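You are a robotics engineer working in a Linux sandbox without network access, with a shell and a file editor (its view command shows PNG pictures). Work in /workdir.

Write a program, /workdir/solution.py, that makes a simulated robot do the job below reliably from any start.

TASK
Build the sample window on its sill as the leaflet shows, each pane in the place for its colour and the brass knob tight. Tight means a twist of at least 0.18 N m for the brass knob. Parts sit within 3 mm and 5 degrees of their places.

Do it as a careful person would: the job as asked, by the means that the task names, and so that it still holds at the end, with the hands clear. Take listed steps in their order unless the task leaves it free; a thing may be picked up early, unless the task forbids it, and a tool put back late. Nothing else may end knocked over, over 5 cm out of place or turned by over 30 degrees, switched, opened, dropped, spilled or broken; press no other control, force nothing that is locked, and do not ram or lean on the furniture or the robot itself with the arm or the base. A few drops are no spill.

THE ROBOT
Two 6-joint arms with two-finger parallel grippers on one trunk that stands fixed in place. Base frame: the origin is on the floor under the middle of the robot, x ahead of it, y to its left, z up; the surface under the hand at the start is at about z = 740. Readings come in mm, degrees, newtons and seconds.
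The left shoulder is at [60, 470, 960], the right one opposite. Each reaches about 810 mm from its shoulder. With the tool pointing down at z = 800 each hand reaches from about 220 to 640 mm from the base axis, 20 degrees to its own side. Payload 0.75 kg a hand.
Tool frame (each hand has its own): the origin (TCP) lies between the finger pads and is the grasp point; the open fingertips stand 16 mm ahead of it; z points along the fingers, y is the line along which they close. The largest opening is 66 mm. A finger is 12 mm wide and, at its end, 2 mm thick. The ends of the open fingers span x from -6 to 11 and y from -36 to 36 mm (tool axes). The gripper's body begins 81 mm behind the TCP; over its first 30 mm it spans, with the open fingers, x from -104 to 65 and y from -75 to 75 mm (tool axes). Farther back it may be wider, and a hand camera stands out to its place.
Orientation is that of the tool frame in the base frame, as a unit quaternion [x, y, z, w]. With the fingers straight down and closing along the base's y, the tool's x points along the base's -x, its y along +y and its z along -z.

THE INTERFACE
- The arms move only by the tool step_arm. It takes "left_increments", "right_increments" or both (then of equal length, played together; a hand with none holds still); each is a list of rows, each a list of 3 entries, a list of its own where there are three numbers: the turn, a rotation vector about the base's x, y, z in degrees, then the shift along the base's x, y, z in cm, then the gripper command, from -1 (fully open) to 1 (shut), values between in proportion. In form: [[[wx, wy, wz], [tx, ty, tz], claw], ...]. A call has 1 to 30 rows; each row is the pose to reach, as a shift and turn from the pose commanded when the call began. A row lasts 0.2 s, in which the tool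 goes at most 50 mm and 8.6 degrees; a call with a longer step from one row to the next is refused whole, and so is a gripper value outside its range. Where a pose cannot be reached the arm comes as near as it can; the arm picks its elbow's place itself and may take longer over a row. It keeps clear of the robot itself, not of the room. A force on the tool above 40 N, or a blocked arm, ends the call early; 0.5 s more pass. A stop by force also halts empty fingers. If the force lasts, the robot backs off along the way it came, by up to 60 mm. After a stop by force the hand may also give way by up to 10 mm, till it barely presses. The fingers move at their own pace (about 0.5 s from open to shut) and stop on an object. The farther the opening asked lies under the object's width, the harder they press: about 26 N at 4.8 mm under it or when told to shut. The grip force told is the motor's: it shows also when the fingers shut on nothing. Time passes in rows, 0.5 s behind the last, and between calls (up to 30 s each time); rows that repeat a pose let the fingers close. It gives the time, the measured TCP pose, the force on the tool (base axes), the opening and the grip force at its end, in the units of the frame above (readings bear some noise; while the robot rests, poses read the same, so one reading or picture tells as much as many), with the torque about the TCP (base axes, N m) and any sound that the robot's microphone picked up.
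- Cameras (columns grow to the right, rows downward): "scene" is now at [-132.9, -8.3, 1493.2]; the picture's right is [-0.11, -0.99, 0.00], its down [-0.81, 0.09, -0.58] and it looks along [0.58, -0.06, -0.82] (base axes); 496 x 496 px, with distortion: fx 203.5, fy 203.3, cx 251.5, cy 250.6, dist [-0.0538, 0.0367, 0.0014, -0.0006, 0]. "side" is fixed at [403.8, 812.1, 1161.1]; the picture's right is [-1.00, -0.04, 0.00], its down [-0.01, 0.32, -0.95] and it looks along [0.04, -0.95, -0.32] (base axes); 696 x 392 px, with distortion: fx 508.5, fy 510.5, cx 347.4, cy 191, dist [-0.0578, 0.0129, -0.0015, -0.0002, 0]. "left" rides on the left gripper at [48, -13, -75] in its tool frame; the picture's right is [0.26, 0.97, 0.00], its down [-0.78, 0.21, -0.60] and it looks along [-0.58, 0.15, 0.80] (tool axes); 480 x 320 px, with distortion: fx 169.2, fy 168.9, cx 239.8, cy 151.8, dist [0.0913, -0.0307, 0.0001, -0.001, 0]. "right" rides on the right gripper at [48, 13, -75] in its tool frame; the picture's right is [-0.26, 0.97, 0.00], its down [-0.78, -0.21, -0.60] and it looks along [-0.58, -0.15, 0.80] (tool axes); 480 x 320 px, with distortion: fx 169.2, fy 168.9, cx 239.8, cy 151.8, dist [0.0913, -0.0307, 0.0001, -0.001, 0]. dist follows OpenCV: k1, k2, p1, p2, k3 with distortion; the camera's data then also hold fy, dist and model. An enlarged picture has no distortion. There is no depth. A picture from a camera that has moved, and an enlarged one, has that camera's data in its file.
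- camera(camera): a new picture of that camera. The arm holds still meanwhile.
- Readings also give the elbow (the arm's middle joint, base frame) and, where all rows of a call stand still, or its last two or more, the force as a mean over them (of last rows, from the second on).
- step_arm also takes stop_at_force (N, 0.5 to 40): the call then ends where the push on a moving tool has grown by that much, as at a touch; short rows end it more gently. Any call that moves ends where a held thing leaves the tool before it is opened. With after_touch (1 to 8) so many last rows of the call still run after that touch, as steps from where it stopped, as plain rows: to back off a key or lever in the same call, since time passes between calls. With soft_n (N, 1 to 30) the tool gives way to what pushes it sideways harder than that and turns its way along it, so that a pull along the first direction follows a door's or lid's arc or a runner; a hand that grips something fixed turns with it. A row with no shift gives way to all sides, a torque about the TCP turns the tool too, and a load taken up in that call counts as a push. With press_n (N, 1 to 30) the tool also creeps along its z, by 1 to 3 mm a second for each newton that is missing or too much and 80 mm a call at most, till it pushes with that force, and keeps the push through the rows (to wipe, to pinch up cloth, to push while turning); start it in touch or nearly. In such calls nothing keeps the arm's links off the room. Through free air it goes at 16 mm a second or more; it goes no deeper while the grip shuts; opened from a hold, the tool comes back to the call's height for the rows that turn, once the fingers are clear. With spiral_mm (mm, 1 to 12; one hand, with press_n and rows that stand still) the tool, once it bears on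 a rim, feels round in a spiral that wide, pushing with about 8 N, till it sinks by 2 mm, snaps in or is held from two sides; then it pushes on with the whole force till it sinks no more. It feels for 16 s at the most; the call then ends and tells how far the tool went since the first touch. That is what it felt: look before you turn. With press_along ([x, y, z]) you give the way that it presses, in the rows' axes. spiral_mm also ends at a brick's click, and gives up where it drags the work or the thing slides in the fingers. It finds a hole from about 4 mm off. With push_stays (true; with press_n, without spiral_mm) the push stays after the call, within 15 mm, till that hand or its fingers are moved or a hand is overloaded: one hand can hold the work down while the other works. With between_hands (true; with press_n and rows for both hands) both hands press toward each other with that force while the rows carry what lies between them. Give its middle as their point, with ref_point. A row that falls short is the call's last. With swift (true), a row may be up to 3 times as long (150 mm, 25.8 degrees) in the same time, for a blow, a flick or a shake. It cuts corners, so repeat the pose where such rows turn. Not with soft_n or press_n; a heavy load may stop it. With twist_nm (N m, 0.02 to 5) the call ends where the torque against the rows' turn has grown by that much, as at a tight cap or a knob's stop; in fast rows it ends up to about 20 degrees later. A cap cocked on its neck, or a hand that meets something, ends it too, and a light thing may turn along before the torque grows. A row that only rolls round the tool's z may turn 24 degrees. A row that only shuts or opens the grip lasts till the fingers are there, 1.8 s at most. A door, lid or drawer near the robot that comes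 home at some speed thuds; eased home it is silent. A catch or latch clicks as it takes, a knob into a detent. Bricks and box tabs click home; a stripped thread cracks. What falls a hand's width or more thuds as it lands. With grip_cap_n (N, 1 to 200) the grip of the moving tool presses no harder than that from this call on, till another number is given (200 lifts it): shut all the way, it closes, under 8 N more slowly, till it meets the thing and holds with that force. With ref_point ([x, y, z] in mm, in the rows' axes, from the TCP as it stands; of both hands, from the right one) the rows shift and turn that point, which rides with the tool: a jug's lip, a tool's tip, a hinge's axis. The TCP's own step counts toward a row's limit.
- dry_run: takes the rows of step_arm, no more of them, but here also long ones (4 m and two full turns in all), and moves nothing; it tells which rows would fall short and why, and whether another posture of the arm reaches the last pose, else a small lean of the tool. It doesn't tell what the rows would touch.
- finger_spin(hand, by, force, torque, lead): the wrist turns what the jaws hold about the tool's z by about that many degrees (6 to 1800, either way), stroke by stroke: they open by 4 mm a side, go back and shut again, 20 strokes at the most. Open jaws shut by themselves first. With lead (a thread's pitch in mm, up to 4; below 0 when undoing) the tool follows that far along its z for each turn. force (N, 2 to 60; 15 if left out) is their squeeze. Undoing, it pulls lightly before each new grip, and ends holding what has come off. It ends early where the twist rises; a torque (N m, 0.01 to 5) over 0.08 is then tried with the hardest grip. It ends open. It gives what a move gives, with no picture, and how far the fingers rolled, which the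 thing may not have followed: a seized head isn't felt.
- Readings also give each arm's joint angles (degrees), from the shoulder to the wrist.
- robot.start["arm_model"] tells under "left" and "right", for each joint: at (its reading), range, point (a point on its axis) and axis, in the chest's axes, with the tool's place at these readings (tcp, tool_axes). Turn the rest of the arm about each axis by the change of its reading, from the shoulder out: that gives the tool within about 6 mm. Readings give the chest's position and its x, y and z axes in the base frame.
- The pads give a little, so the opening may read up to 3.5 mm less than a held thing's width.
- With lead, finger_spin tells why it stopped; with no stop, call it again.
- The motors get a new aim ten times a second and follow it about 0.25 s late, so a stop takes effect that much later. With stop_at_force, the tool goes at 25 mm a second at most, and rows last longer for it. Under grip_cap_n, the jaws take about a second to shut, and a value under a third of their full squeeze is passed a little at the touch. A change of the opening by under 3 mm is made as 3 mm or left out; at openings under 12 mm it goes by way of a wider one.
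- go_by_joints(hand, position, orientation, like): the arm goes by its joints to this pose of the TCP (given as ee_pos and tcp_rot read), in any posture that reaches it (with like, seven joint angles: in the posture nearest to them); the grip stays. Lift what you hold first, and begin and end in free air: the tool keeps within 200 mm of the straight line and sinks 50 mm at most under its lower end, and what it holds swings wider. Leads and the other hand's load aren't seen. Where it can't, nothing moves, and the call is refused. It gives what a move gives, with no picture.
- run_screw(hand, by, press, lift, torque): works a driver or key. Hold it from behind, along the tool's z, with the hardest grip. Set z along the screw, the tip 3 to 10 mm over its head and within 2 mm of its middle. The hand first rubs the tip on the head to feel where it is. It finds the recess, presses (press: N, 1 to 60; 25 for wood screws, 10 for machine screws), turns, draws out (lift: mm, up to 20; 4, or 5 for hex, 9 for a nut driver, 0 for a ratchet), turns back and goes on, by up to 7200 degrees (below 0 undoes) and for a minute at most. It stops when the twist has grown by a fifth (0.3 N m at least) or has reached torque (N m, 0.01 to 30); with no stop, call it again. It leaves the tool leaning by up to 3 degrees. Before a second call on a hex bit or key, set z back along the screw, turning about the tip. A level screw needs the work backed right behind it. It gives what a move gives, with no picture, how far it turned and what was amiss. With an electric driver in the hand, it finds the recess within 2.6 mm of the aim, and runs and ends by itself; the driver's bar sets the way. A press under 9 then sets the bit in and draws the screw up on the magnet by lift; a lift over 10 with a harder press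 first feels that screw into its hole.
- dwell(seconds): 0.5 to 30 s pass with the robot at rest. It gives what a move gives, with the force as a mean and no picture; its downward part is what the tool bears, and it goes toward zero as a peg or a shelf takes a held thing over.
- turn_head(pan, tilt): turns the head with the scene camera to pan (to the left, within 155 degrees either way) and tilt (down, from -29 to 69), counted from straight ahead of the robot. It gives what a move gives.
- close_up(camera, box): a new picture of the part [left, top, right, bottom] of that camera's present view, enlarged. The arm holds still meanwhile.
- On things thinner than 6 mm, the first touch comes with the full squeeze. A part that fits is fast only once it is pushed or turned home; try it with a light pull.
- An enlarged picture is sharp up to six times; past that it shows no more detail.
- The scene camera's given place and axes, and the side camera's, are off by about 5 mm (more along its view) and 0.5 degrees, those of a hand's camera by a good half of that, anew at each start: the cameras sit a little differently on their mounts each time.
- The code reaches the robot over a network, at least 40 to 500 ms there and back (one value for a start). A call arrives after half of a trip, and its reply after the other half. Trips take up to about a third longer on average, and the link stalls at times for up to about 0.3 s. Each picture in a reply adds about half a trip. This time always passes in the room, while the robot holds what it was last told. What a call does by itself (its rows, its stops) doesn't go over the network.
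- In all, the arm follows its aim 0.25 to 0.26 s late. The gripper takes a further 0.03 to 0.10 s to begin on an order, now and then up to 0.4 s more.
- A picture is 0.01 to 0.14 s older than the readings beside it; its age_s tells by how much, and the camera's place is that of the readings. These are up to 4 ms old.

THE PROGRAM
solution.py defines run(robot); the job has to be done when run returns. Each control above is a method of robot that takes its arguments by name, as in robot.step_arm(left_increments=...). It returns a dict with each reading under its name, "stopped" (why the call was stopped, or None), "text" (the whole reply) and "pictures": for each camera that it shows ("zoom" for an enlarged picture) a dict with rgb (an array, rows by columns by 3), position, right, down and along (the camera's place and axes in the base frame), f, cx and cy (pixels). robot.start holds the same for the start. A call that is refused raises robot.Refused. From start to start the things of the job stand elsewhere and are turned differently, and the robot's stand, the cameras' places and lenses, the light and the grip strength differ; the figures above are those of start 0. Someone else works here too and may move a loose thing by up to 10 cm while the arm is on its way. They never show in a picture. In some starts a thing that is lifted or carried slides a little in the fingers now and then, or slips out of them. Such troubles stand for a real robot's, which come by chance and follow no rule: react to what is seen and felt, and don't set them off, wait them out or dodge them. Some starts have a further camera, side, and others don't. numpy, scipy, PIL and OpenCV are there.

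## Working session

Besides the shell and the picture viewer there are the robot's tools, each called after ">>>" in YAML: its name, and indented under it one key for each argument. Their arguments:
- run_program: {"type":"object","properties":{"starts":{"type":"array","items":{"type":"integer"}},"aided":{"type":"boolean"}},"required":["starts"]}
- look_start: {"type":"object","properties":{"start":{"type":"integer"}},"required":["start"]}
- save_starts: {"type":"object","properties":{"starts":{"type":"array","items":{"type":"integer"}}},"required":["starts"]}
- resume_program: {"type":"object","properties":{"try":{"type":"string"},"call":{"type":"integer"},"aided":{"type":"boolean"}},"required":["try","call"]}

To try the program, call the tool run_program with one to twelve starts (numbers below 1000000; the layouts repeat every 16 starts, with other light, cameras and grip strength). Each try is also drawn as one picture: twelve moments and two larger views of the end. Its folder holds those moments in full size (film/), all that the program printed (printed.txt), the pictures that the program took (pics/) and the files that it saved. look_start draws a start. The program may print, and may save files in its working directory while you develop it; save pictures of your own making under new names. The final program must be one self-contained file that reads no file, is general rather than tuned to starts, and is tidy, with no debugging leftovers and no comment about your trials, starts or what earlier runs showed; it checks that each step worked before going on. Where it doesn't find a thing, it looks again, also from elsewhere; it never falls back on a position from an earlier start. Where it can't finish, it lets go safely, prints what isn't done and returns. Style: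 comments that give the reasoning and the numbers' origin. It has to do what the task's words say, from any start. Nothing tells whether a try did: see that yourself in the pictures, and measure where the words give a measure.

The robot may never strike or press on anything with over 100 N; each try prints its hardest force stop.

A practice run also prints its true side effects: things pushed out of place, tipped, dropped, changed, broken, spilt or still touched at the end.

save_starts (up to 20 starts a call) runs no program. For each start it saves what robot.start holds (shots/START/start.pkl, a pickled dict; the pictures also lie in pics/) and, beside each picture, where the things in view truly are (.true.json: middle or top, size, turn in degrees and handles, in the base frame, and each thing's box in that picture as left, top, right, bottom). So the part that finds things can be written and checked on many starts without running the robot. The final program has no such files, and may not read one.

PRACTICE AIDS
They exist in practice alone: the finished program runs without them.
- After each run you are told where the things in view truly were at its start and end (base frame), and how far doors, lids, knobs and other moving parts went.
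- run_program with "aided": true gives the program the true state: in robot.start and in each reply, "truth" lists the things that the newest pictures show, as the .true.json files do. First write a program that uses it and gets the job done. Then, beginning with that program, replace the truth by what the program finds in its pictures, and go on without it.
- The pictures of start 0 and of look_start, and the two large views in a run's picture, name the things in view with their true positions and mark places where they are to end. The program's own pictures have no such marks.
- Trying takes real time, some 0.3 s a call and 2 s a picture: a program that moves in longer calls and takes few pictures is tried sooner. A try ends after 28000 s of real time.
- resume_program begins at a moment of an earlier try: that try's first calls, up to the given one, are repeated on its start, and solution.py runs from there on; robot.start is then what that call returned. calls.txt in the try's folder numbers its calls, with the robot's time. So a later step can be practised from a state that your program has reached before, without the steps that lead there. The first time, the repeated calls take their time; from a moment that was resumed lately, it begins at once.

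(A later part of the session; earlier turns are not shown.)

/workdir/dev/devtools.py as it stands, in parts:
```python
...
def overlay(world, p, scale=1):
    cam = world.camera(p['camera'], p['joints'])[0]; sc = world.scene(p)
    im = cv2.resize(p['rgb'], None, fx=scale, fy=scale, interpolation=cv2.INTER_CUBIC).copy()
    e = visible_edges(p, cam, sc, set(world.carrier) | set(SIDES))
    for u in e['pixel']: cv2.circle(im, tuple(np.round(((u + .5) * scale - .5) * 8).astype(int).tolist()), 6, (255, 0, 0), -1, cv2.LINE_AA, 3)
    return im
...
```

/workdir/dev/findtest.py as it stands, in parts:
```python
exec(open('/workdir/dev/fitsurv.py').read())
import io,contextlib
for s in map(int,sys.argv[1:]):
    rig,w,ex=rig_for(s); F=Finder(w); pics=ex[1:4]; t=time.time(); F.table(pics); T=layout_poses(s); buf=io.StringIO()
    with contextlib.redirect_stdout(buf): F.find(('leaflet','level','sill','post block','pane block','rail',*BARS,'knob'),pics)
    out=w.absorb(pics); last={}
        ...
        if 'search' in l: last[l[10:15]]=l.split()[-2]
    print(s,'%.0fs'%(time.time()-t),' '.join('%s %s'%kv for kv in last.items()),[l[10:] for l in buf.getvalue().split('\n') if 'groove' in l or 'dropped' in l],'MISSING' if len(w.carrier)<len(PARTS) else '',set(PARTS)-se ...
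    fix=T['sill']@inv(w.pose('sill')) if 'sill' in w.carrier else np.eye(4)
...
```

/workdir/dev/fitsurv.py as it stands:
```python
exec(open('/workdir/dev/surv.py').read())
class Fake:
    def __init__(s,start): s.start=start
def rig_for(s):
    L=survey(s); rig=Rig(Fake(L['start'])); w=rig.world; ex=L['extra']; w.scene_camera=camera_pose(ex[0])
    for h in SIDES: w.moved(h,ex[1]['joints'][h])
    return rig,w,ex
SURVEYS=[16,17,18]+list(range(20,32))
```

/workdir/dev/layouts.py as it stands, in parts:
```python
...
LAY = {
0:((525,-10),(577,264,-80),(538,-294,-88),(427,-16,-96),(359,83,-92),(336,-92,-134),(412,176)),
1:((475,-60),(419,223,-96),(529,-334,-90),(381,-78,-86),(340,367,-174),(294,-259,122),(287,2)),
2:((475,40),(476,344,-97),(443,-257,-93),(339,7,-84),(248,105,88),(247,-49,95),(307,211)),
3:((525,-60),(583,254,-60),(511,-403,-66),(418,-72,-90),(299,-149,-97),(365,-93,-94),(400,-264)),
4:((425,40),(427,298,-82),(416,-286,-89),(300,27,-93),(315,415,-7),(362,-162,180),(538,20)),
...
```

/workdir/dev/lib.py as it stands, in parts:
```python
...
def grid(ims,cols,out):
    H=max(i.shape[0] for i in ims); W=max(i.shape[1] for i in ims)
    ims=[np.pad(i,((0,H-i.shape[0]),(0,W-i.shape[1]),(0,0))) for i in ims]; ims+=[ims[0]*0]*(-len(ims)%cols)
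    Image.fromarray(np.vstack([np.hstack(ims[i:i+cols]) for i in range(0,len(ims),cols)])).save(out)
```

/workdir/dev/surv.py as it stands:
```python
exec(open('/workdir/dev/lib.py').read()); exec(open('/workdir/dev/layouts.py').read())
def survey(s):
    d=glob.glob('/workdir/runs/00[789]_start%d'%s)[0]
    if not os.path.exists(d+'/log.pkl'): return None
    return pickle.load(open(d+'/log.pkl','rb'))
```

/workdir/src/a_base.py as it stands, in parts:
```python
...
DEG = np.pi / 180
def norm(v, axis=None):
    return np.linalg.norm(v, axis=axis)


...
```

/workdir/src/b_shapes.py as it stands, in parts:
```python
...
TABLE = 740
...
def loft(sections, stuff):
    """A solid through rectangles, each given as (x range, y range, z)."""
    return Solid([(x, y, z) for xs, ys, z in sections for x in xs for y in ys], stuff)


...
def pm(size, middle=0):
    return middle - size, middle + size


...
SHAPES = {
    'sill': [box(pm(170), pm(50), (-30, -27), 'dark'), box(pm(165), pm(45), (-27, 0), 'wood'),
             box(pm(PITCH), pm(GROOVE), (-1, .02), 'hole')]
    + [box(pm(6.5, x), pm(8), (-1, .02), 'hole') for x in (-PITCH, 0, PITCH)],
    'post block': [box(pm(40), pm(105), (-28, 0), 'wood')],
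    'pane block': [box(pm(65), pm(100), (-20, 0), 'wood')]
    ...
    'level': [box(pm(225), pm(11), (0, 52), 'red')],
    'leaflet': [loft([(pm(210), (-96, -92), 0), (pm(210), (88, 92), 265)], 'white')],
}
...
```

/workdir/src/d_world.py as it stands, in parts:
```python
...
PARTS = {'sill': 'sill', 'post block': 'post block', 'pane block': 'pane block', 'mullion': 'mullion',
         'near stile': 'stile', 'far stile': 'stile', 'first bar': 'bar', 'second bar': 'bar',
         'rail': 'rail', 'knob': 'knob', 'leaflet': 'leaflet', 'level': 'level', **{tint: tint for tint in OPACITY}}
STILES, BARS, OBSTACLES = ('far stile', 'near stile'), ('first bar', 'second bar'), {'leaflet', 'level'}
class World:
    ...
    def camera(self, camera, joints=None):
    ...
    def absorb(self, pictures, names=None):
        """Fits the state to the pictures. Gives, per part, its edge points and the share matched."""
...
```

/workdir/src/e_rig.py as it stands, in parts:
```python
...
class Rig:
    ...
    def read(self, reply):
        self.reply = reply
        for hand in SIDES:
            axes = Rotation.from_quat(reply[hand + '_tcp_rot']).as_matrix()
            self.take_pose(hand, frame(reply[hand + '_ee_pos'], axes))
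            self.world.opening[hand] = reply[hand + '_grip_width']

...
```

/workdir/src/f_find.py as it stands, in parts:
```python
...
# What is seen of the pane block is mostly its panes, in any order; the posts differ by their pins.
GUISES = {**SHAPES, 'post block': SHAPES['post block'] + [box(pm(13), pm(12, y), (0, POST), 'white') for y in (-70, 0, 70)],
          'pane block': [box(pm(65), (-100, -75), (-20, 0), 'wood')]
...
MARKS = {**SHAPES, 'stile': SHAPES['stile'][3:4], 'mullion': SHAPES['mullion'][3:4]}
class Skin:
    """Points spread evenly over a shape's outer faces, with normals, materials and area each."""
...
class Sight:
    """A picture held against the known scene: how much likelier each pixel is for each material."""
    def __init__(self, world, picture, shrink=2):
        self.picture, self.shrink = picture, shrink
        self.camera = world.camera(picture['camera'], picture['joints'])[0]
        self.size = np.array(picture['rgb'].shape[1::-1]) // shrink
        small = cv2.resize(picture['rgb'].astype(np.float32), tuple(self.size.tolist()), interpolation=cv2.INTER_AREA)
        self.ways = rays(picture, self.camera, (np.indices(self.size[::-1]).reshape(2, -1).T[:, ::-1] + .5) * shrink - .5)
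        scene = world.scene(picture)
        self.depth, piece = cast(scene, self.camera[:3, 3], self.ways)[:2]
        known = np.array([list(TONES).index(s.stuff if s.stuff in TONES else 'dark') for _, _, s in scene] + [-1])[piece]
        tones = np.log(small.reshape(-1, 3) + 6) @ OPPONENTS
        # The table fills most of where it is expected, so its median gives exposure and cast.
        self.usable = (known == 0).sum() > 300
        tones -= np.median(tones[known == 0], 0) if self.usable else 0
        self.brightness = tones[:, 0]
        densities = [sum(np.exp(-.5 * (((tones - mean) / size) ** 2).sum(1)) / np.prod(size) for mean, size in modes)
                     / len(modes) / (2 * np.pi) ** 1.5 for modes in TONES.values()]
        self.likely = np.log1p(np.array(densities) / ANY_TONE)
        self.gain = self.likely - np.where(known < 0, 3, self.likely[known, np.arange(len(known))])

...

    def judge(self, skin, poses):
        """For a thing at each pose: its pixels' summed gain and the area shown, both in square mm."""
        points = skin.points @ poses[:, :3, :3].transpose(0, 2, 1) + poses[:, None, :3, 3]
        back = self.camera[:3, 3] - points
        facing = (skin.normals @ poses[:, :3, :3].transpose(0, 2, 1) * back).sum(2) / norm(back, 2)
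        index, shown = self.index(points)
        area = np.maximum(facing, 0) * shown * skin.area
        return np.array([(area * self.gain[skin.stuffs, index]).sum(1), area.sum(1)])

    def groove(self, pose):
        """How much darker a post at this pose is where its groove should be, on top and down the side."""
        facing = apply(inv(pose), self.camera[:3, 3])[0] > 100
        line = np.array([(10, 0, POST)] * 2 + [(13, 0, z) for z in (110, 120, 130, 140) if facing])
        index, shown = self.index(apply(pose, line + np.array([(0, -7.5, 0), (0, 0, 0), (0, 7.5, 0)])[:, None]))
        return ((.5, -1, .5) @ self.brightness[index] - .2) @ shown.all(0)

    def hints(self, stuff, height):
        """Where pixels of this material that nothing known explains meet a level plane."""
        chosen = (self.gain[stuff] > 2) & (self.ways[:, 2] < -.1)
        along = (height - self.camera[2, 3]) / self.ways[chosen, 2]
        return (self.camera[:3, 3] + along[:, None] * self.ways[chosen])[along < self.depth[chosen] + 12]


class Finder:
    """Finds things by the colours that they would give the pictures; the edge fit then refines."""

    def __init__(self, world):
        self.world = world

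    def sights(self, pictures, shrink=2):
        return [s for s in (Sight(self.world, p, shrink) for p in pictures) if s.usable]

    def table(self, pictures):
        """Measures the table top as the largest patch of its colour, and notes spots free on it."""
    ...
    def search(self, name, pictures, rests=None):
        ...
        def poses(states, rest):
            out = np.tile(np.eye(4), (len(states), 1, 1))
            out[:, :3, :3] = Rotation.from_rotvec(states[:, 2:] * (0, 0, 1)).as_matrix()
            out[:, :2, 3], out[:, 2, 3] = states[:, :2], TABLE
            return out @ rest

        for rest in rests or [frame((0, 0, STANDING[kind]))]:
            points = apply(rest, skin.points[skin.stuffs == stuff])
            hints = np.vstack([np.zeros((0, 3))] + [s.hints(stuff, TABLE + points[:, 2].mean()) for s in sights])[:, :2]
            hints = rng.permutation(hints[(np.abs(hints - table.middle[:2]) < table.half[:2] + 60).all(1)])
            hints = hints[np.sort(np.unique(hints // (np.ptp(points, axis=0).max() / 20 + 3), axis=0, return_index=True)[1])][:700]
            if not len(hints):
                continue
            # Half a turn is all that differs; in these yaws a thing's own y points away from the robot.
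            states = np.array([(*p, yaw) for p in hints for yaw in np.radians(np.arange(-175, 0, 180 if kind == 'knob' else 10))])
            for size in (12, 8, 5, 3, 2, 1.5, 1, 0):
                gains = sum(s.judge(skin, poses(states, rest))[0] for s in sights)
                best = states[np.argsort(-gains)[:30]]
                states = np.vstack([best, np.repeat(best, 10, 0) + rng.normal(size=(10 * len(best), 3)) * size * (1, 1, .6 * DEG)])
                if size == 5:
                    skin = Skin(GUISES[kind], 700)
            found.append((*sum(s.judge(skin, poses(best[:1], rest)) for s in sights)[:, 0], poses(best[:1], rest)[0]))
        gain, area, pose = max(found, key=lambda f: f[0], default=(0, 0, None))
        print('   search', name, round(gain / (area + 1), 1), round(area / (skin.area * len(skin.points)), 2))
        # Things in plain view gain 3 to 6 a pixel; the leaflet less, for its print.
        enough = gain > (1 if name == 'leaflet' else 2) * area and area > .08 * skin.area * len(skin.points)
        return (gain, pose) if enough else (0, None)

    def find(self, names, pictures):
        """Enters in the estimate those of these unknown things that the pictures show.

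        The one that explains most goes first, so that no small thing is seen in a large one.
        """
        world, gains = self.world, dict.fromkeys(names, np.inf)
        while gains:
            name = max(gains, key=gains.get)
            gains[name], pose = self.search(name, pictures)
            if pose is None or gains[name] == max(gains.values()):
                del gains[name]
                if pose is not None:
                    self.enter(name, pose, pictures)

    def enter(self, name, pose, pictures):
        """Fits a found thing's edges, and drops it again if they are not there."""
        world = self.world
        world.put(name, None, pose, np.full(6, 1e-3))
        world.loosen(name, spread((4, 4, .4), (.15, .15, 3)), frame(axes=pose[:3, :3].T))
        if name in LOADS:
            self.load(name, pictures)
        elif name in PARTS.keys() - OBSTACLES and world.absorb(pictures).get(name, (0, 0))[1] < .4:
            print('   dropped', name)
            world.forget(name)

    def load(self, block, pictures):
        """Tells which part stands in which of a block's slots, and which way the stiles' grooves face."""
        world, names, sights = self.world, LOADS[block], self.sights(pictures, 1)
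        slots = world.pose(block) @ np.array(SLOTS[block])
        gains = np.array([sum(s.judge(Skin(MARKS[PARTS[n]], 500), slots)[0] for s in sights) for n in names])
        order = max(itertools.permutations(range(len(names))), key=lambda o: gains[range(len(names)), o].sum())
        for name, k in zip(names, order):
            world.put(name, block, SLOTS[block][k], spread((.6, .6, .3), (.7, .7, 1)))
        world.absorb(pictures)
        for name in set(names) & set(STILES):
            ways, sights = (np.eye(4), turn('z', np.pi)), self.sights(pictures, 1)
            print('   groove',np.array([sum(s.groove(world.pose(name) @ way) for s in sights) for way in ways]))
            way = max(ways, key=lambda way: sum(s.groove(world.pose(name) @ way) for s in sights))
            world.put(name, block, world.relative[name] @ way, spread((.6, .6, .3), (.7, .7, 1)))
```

View /tmp/a.png

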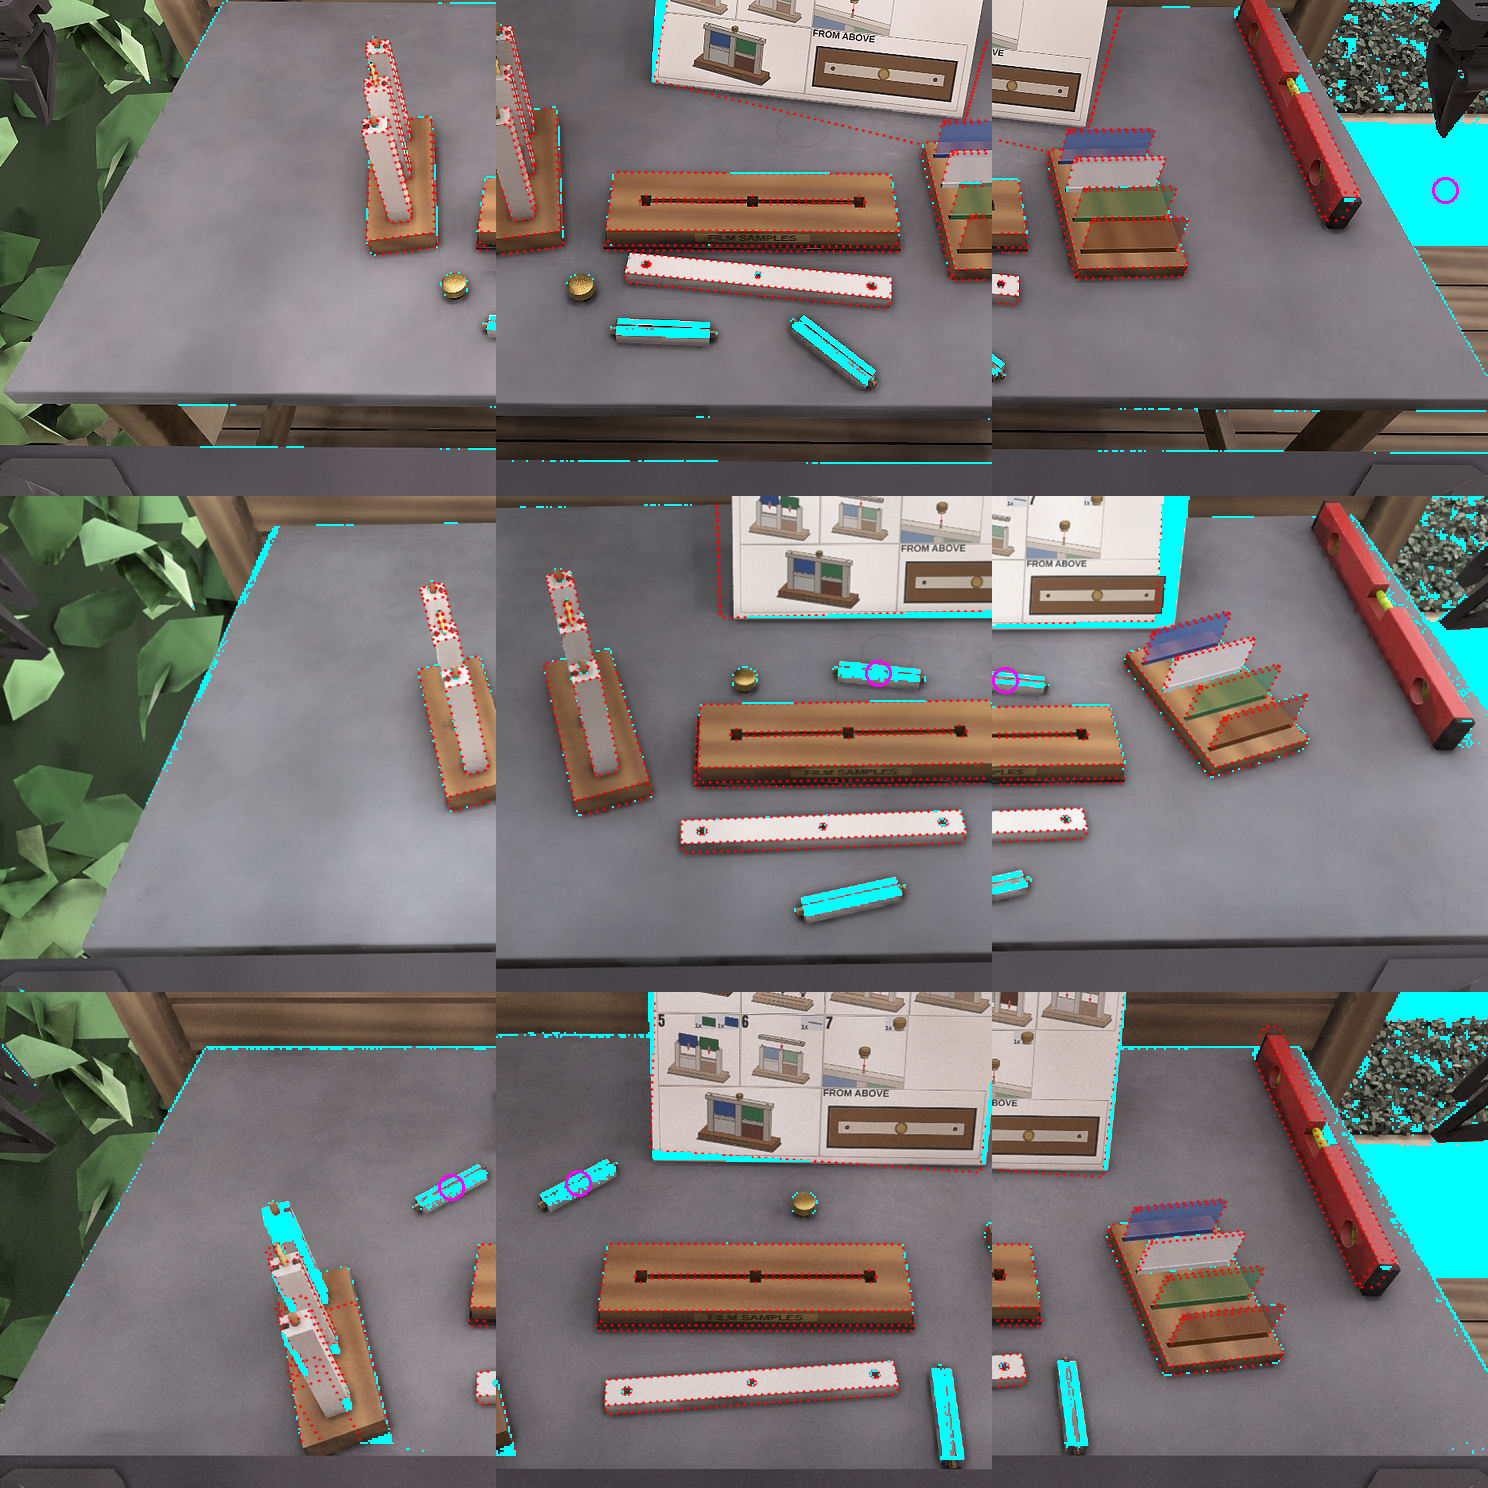

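```bash
cd /workdir && python3 - <<'E'
p='/workdir/src/f_find.py'; s=open(p).read()
s=s.replace("self.gain = self.likely - np.where(known < 0, 3, self.likely[known, np.arange(len(known))])","self.gain = (self.likely - self.likely[known, np.arange(len(known))]) * (known >= 0)")
a=s.index("    def judge("); b=s.index("    def groove(")
s=s[:a]+s[b:]
s=s.replace('''class Finder:''','''def judge(sights, skin, poses):
    """For a thing at each pose: its pixels' summed gain and the area that it shows, in square mm."""
    axes, sums, views = poses[:, :3, :3].transpose(0, 2, 1), 0, 0
    points, normals = skin.points @ axes + poses[:, None, :3, 3], skin.normals @ axes
    for sight in sights:
        back = sight.camera[:3, 3] - points
        index, shown = sight.index(points)
        area = np.maximum((normals * back).sum(2), 0) / norm(back, 2) * shown * skin.area
        sums, views = sums + np.array([area * sight.gain[skin.stuffs, index], area]), views + (area > 0)
    return (sums / np.maximum(views, 1)).sum(2) if sights else np.zeros((2, len(poses)))


def first_of_each(cells):
    return np.sort(np.unique(cells, axis=0, return_index=True)[1])


class Finder:''')
s=s.replace("hints = hints[np.sort(np.unique(hints // (np.ptp(points, axis=0).max() / 20 + 3), axis=0, return_index=True)[1])][:700]","hints = hints[first_of_each(hints // (np.ptp(points, axis=0).max() / 20 + 3))][:500]")
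s=s.replace('''                gains = sum(s.judge(skin, poses(states, rest))[0] for s in sights)
                best = states[np.argsort(-gains)[:30]]
''','''                states = states[np.argsort(-judge(sights, skin, poses(states, rest))[0])]
                best = states[first_of_each(states // (2 * size + .1) / (1, 1, DEG))[:30]]
''')
s=s.replace("first_of_each(states // (2 * size + .1) / (1, 1, DEG))","first_of_each(states / (1, 1, DEG) // (2 * size + .1))")
s=s.replace("found.append((*sum(s.judge(skin, poses(best[:1], rest)) for s in sights)[:, 0], poses(best[:1], rest)[0]))","found.append((*judge(sights, skin, poses(best[:1], rest))[:, 0], poses(best[:1], rest)[0]))")
s=s.replace("[sum(s.judge(Skin(MARKS[PARTS[n]], 500), slots)[0] for s in sights) for n in names]","[judge(sights, Skin(MARKS[PARTS[n]], 500), slots)[0] for n in names]")
s=s.replace("    def sights(self, pictures, shrink=2):\n        return [s for s in (Sight(self.world, p, shrink) for p in pictures) if s.usable]",
"    def sights(self, pictures, shrink=2):\n        return [s for s in (Sight(self.world, p, shrink) for p in pictures) if s.usable]")
s=s.replace("(np.abs(hints - table.middle[:2]) < table.half[:2] + 60).all(1)","(np.abs(hints - table.middle[:2]) < table.half[:2] + 30).all(1)")
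open(p,'w').write(s)
p='/workdir/dev/findtest.py'; s=open(p).read()
s=s.replace("F.table(pics);","whole=dict(ex[1],rgb=cv2.undistort(ex[0]['rgb'],np.array([[ex[0]['f'],0,ex[0]['cx']],[0,ex[0]['fy'],ex[0]['cy']],[0,0,1]]),np.array(ex[0]['dist'])),f=ex[0]['f'],cx=ex[0]['cx'],cy=ex[0]['cy']); F.table([whole]+pics);")
s=s.replace("F.find(('leaflet','level','sill','post block','pane block','rail',*BARS,'knob'),pics)","F.find(OBSTACLES,[whole]+pics); F.find(('sill','post block','pane block','rail',*BARS,'knob'),pics)")
s=s.replace("print(s,'%.0fs'%(time.time()-t),","print(s,'%.0fs'%(time.time()-t),np.r_[w.table.corners.min(0)[:2]-LAY[s%16][0],w.table.corners.max(0)[:2]-LAY[s%16][0]].astype(int),")
open(p,'w').write(s)
E
(OMP_NUM_THREADS=1 python3 dev/findtest.py 16 17 18 20 21 22 23 > /tmp/fa.txt 2>&1 &); OMP_NUM_THREADS=1 python3 dev/findtest.py 24 25 26 27 28 29 30 31 > /tmp/fb.txt 2>&1;  cat /tmp/fa.txt /tmp/fb.txt | sed 's/np.float64//g' | cut -c1-250
```

```text
16 24s [-245 -650  505  650] level 3.4 leafl 1.7 sill  6.2 post  2.9 pane  4.2 rail  4.7 first 4.1 secon 4.1 knob  4.6 ['[-2.16  2.03]', '[ 4.67 -0.4 ]']  
17 24s [-235 -630  455  640] level 3.1 leafl 1.7 sill  6.1 post  3.3 pane  4.3 rail  4.8 first 5.6 secon 5.6 knob  5.3 ['[-1.98  1.84]', '[11.1  -0.75]', ' first bar', ' second bar'] MISSING {'second bar', 'first bar'}
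18 24s [-235 -650  465  640] level 3.0 leafl 2.7 sill  6.1 post  3.7 pane  4.3 rail  4.9 first 4.3 secon 4.2 knob  4.0 ['[-1.17  0.  ]', '[5.14 0.  ]']  
20 25s [-185 -630  465  650] level 3.3 leafl 2.1 sill  5.9 post  3.6 pane  4.4 rail  5.2 first 5.4 secon 4.1 knob  4.7 ['[-1.15  1.45]', '[ 3.85 -0.32]']  
  OFF first bar [232.07 238.14   0.43   0.11   0.03 -82.66] (np.int64(53), (0.45605138707411763))
21 26s [-265 -640  435  630] level 3.0 leafl 0.9 sill  5.8 post  3.4 pane  3.9 rail  5.8 first 6.1 secon 6.1 knob  5.1 ['[-2.21  0.  ]', '[20.4  -0.85]', ' rail', ' first bar', ' second bar'] MISSING {'second bar', 'first bar', 'rail', 'leaflet'}
22 24s [-185 -640  475  640] level 3.3 leafl 2.2 sill  5.9 post  3.6 pane  4.4 rail  5.2 first 4.2 secon 4.1 knob  4.7 ['[-0.92  1.7 ]', '[ 5.03 -0.37]']  
23 25s [-235 -660  495  640] level 3.2 leafl 1.5 sill  6.3 post  3.5 pane  4.2 rail  4.9 first 4.9 secon 4.9 knob  4.5 ['[-0.76  3.15]', '[ 2.77 -0.7 ]', ' first bar', ' second bar'] MISSING {'second bar', 'first bar'}
24 24s [-255 -650  475  640] level 3.1 leafl 1.2 sill  6.2 post  3.5 pane  3.9 rail  4.2 first 3.3 secon 3.1 knob  4.2 ['[-1.18  0.  ]', '[12.34 -0.45]']  
25 23s [-245 -640  495  650] level 3.2 leafl 1.6 sill  6.3 post  3.5 pane  4.1 rail  4.5 first 3.5 secon 2.3 knob  4.3 ['[-2.29  0.  ]', '[11.93 -0.75]']  
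26 22s [-185 -640  465  640] level 3.1 leafl 1.8 sill  5.9 post  3.0 pane  4.2 rail  4.9 first 4.1 secon 3.6 knob  4.8 ['[-1.06  1.83]', '[ 1.34 -0.4 ]']  
27 24s [-255 -630  455  650] level 3.5 leafl 1.4 sill  5.9 post  4.0 pane  4.2 rail  4.2 first 3.7 secon 3.9 knob  4.3 ['[-1.19  0.  ]', '[5.53 0.  ]']  
28 27s [-265 -630  465  660] level 3.3 leafl 0.8 sill  6.1 post  3.8 pane  4.1 rail  5.4 first 5.5 secon 5.5 knob  4.9 ['[-1.12  0.  ]', '[5.69 0.  ]', ' second bar', ' first bar'] MISSING {'leaflet', 'first bar', 'second bar'}
  OFF rail [  6.4  441.44   1.07   0.17   0.11  17.27] (np.int64(89), (0.49493539749171733))
29 24s [-185 -650  485  640] level 3.3 leafl 1.6 sill  6.2 post  3.5 pane  4.4 rail  5.0 first 5.5 secon 3.9 knob  4.8 ['[-1.16  1.16]', '[ 6.64 -0.1 ]', ' first bar'] MISSING {'first bar'}
30 23s [-185 -630  475  640] level 3.4 leafl 1.5 sill  5.9 post  3.2 pane  4.2 rail  4.9 first 3.8 secon 3.7 knob  5.4 ['[-1.22  1.52]', '[ 4.65 -0.42]']  
31 22s [-255 -640  475  650] level 3.2 leafl 2.0 sill  6.2 post  3.4 pane  4.2 rail  4.8 first 5.6 secon 5.6 knob  5.1 ['[-1.24  1.49]', '[ 0.85 -0.36]', ' first bar', ' second bar'] MISSING {'first bar', 'second bar'}
```

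```bash
cd /workdir && python3 - <<'E'
p='/workdir/src/f_find.py'; s=open(p).read()
s=s.replace("self.gain = (self.likely - self.likely[known, np.arange(len(known))]) * (known >= 0)","self.gain = self.likely - np.where(known < 0, np.minimum(self.likely, 3), self.likely[known, np.arange(len(known))])\n        self.beyond = known < 0")
s=s.replace("chosen = (self.gain[stuff] > 2) & (self.ways[:, 2] < -.1)","chosen = (self.gain[stuff] > 2) & (self.ways[:, 2] < -.1) & (~self.beyond | (height > TABLE + 100))")
open(p,'w').write(s)
E
cat > /tmp/fv.py <<'E'
exec(open('/workdir/dev/fitsurv.py').read())
import io,contextlib
ims=[]
for s in map(int,sys.argv[1:]):
    rig,w,ex=rig_for(s); F=Finder(w); pics=ex[1:4]
    whole=dict(ex[1],rgb=cv2.undistort(ex[0]['rgb'],np.array([[ex[0]['f'],0,ex[0]['cx']],[0,ex[0]['fy'],ex[0]['cy']],[0,0,1]]),np.array(ex[0]['dist'])),f=ex[0]['f'],cx=ex[0]['cx'],cy=ex[0]['cy']); F.table([whole]+pics)
    F.find(['leaflet'],[whole]+pics)
    for p in [ex[4]]:
        S=Sight(w,p); im=overlay(w,p); m=cv2.resize((S.gain[1]>2).reshape(248,248).astype(np.uint8),(496,496))>0; im[m]=(0,255,255); ims.append(im)
grid(ims,3,'/tmp/a.png')
E
OMP_NUM_THREADS=1 python3 /tmp/fv.py 17 20 21 23 28 31
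```

```text
   search leaflet 3.7 0.49
   search leaflet 4.0 0.48
   search leaflet 3.6 0.49
   search leaflet 3.6 0.49
   search leaflet 3.2 0.49
   search leaflet 3.9 0.49
```

View /tmp/a.png

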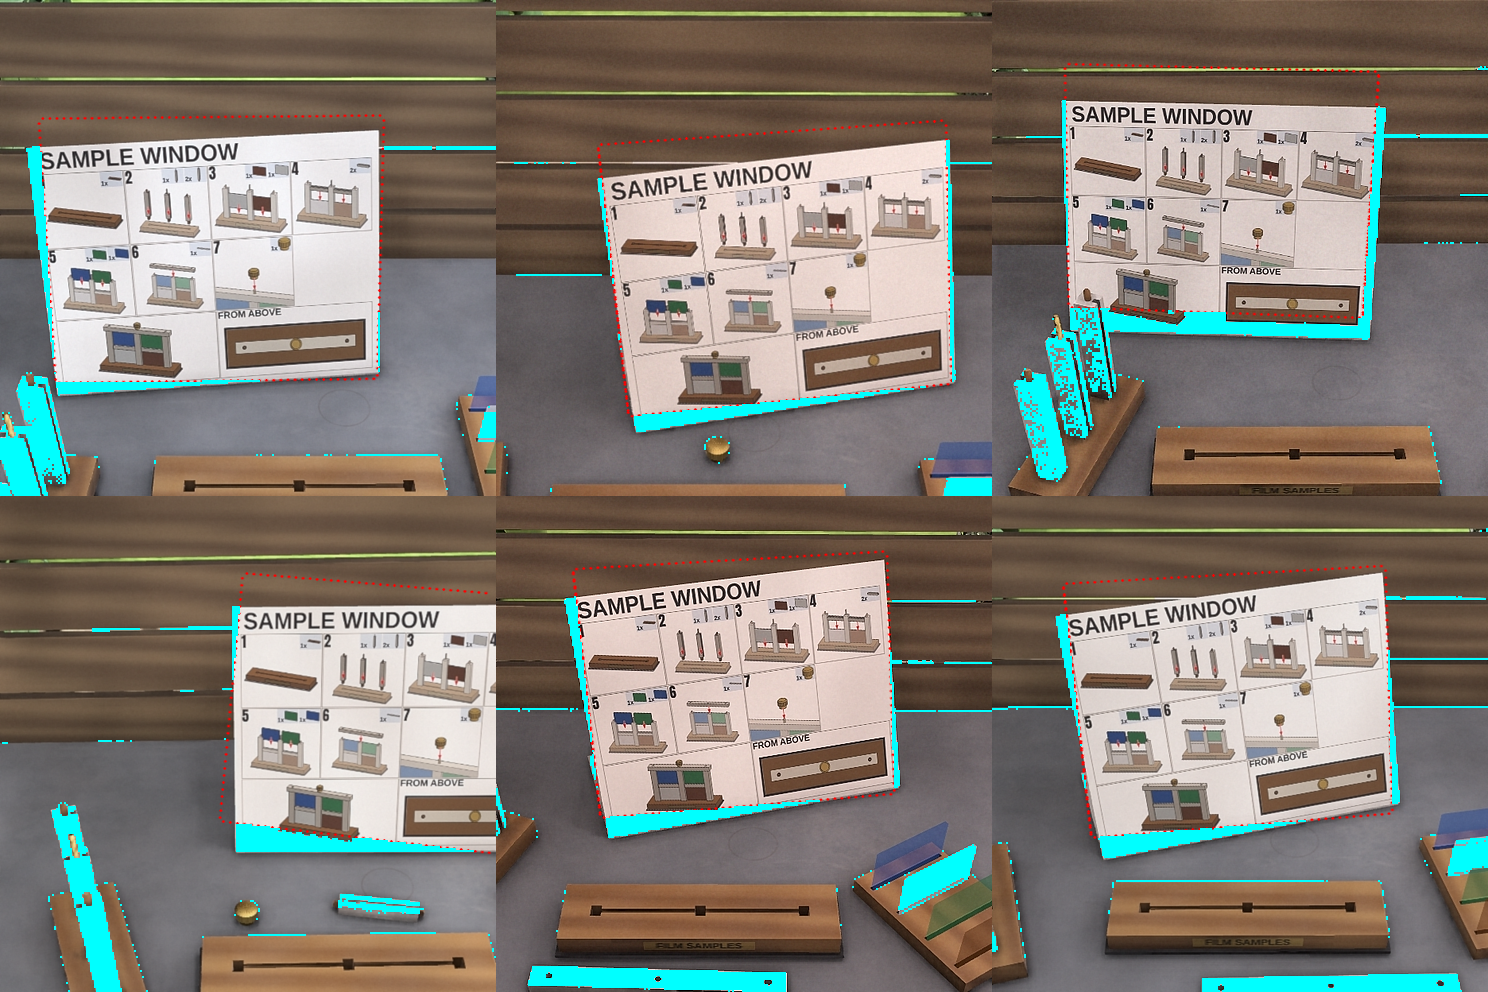

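```bash
cd /workdir && python3 - <<'E'
p='/workdir/src/f_find.py'; s=open(p).read()
s=s.replace("np.where(known < 0, np.minimum(self.likely, 3), self.likely","np.where(known < 0, 3, self.likely")
a=s.index("def judge("); b=s.index("def first_of_each")
s=s[:a]+'''def judge(sights, skin, poses):
    """For a thing at each pose: its gain summed over its solid angle, that angle, and the share shown."""
    axes, sums, views = poses[:, :3, :3].transpose(0, 2, 1), 0, 0
    points, normals = skin.points @ axes + poses[:, None, :3, 3], skin.normals @ axes
    for sight in sights:
        back = sight.camera[:3, 3] - points
        index, shown = sight.index(points)
        distance = norm(back, 2)
        facing = np.maximum((normals * back).sum(2), 0) / distance * shown
        angle = facing * skin.area / distance ** 2
        sums = sums + np.array([angle * sight.gain[skin.stuffs, index], angle, facing / len(skin.points)])
        views = views + (facing > 0)
    return (sums / np.maximum(views, 1)).sum(2) if sights else np.zeros((3, len(poses)))


'''+s[b:]
a=s.index("        gain, area, pose = max(found"); b=s.index("    def find(")
s=s[:a]+'''        gain, angle, share, pose = max(found, key=lambda f: f[0], default=(0, 0, 0, None))
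        print('   search', name, round(gain / (angle + 1e-9), 1), round(share, 2))
        # Things in plain view gain 3 to 6 a pixel, and show a quarter of their skin.
        return (gain, pose) if gain > 1.8 * angle and share > .08 else (0, None)

'''+s[b:]
s=s.replace("""        elif name in PARTS.keys() - OBSTACLES and world.absorb(pictures).get(name, (0, 0))[1] < .4:
""","""        elif name in OBSTACLES:
            world.absorb(pictures, [name])
        elif world.absorb(pictures).get(name, (0, 0))[1] < .4:
""")
s=s.replace("GUISES = {**SHAPES, ","GUISES = {**SHAPES, 'leaflet': [loft([(pm(210), (-96, -95), 0), (pm(210), (88, 89), 265)], 'white')],\n          ")
open(p,'w').write(s)
p='/workdir/src/b_shapes.py'; s=open(p).read()
s=s.replace("loft([(pm(210), (-96, -92), 0), (pm(210), (88, 92), 265)], 'white')","loft([(pm(210), pm(96), 0), (pm(210), (88, 92), 265)], 'white')")
open(p,'w').write(s)
E
OMP_NUM_THREADS=1 python3 /tmp/fv.py 17 20 21 23 28 31
(OMP_NUM_THREADS=1 python3 dev/findtest.py 16 17 18 20 21 22 23 > /tmp/fa.txt 2>&1 &); OMP_NUM_THREADS=1 python3 dev/findtest.py 24 25 26 27 28 29 30 31 > /tmp/fb.txt 2>&1;  cat /tmp/fa.txt /tmp/fb.txt | sed 's/np.float64//g' | cut -c1-250
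```

```text
   search leaflet 3.6 0.49
   search leaflet 3.8 0.48
   search leaflet 3.3 0.49
   search leaflet 3.4 0.49
   search leaflet 3.1 0.47
   search leaflet 3.7 0.48
16 29s [-245 -650  505  650] leafl 3.4 level 3.3 sill  5.9 post  3.0 pane  4.3 rail  4.7 first 4.1 secon 3.9 knob  4.7 ['[ 4.46 -0.37]', '[-2.17  2.03]']  
17 25s [-235 -630  455  640] leafl 3.5 level 3.1 sill  6.1 post  3.3 pane  4.3 rail  4.8 first 3.4 secon 3.9 knob  5.3 ['[11.09 -0.75]', '[-1.98  1.84]']  
18 26s [-235 -650  465  640] leafl 3.2 level 2.9 sill  5.8 post  3.6 pane  4.2 rail  4.9 first 4.7 secon 4.5 knob  3.9 ['[ 5.18 -0.49]', '[-1.17  0.  ]']  
  OFF bronze [-4.    2.71 -5.32  0.58 -0.19 -0.32] (np.int64(52), (0.5456415291771929))
  OFF second bar [-3.09  4.62 -5.17  0.69  0.08  0.52] (np.int64(24), (0.6445905013610868))
20 27s [-185 -630  465  650] leafl 3.8 level 3.3 sill  5.9 post  3.6 pane  4.4 rail  5.2 first 4.9 secon 4.2 knob  4.9 ['[ 3.86 -0.32]', '[-1.16  1.45]']  
21 26s [-265 -640  435  630] leafl 3.3 level 3.1 sill  5.9 post  3.3 pane  4.0 rail  4.7 first 3.2 secon 3.7 knob  5.2 ['[-2.23  0.  ]', '[20.39 -0.85]']  
22 27s [-185 -640  475  640] leafl 3.7 level 3.3 sill  5.7 post  3.5 pane  4.3 rail  5.2 first 6.0 secon 4.3 knob  4.7 ['[ 5.01 -0.37]', '[-0.9   1.68]'] MISSING {'first bar'}
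23 28s [-235 -660  495  640] leafl 3.4 level 3.0 sill  6.0 post  3.5 pane  4.2 rail  4.9 first 3.5 secon 4.1 knob  4.6 ['[ 2.77 -0.7 ]', '[-0.76  3.15]']  
24 25s [-255 -650  475  640] level 3.1 leafl 3.3 sill  6.1 post  3.5 pane  4.0 rail  4.2 first 3.3 secon 3.1 knob  4.2 ['[-1.15  0.  ]', '[12.63 -0.45]']  
25 23s [-245 -640  495  650] level 3.2 leafl 3.2 sill  6.1 post  3.5 pane  4.1 rail  4.5 first 2.2 secon 3.4 knob  4.3 ['[-2.3   0.82]', '[12.23 -0.69]']  
26 25s [-185 -640  465  640] level 3.1 leafl 3.4 sill  5.9 post  3.1 pane  4.3 rail  4.9 first 4.2 secon 3.7 knob  4.9 ['[-1.05  1.83]', '[ 1.23 -0.4 ]']  
27 24s [-255 -630  455  650] level 3.6 leafl 3.3 sill  6.0 post  3.9 pane  4.2 rail  4.2 first 3.9 secon 3.7 knob  4.2 ['[-1.19  0.  ]', '[5.67 0.  ]']  
28 26s [-265 -630  465  660] level 3.3 leafl 3.1 sill  6.0 post  3.8 pane  4.2 rail  4.2 first 3.4 secon 4.0 knob  4.9 ['[-1.12  0.  ]', '[6.31 0.  ]']  
29 25s [-185 -650  485  640] level 3.3 leafl 3.6 sill  6.1 post  3.6 pane  4.6 rail  5.0 first 4.2 secon 3.9 knob  4.7 ['[ 6.28 -0.1 ]', '[-1.17  1.16]']  
30 25s [-185 -630  475  640] level 3.3 leafl 3.4 sill  5.9 post  3.3 pane  4.3 rail  4.9 first 3.7 secon 3.7 knob  5.4 ['[-1.22  1.52]', '[ 5.17 -0.42]']  
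31 24s [-255 -640  475  650] level 3.3 leafl 3.7 sill  6.0 post  3.5 pane  4.2 rail  4.8 first 3.6 secon 4.0 knob  5.1 ['[-1.24  1.49]', '[ 0.85 -0.36]']  
```

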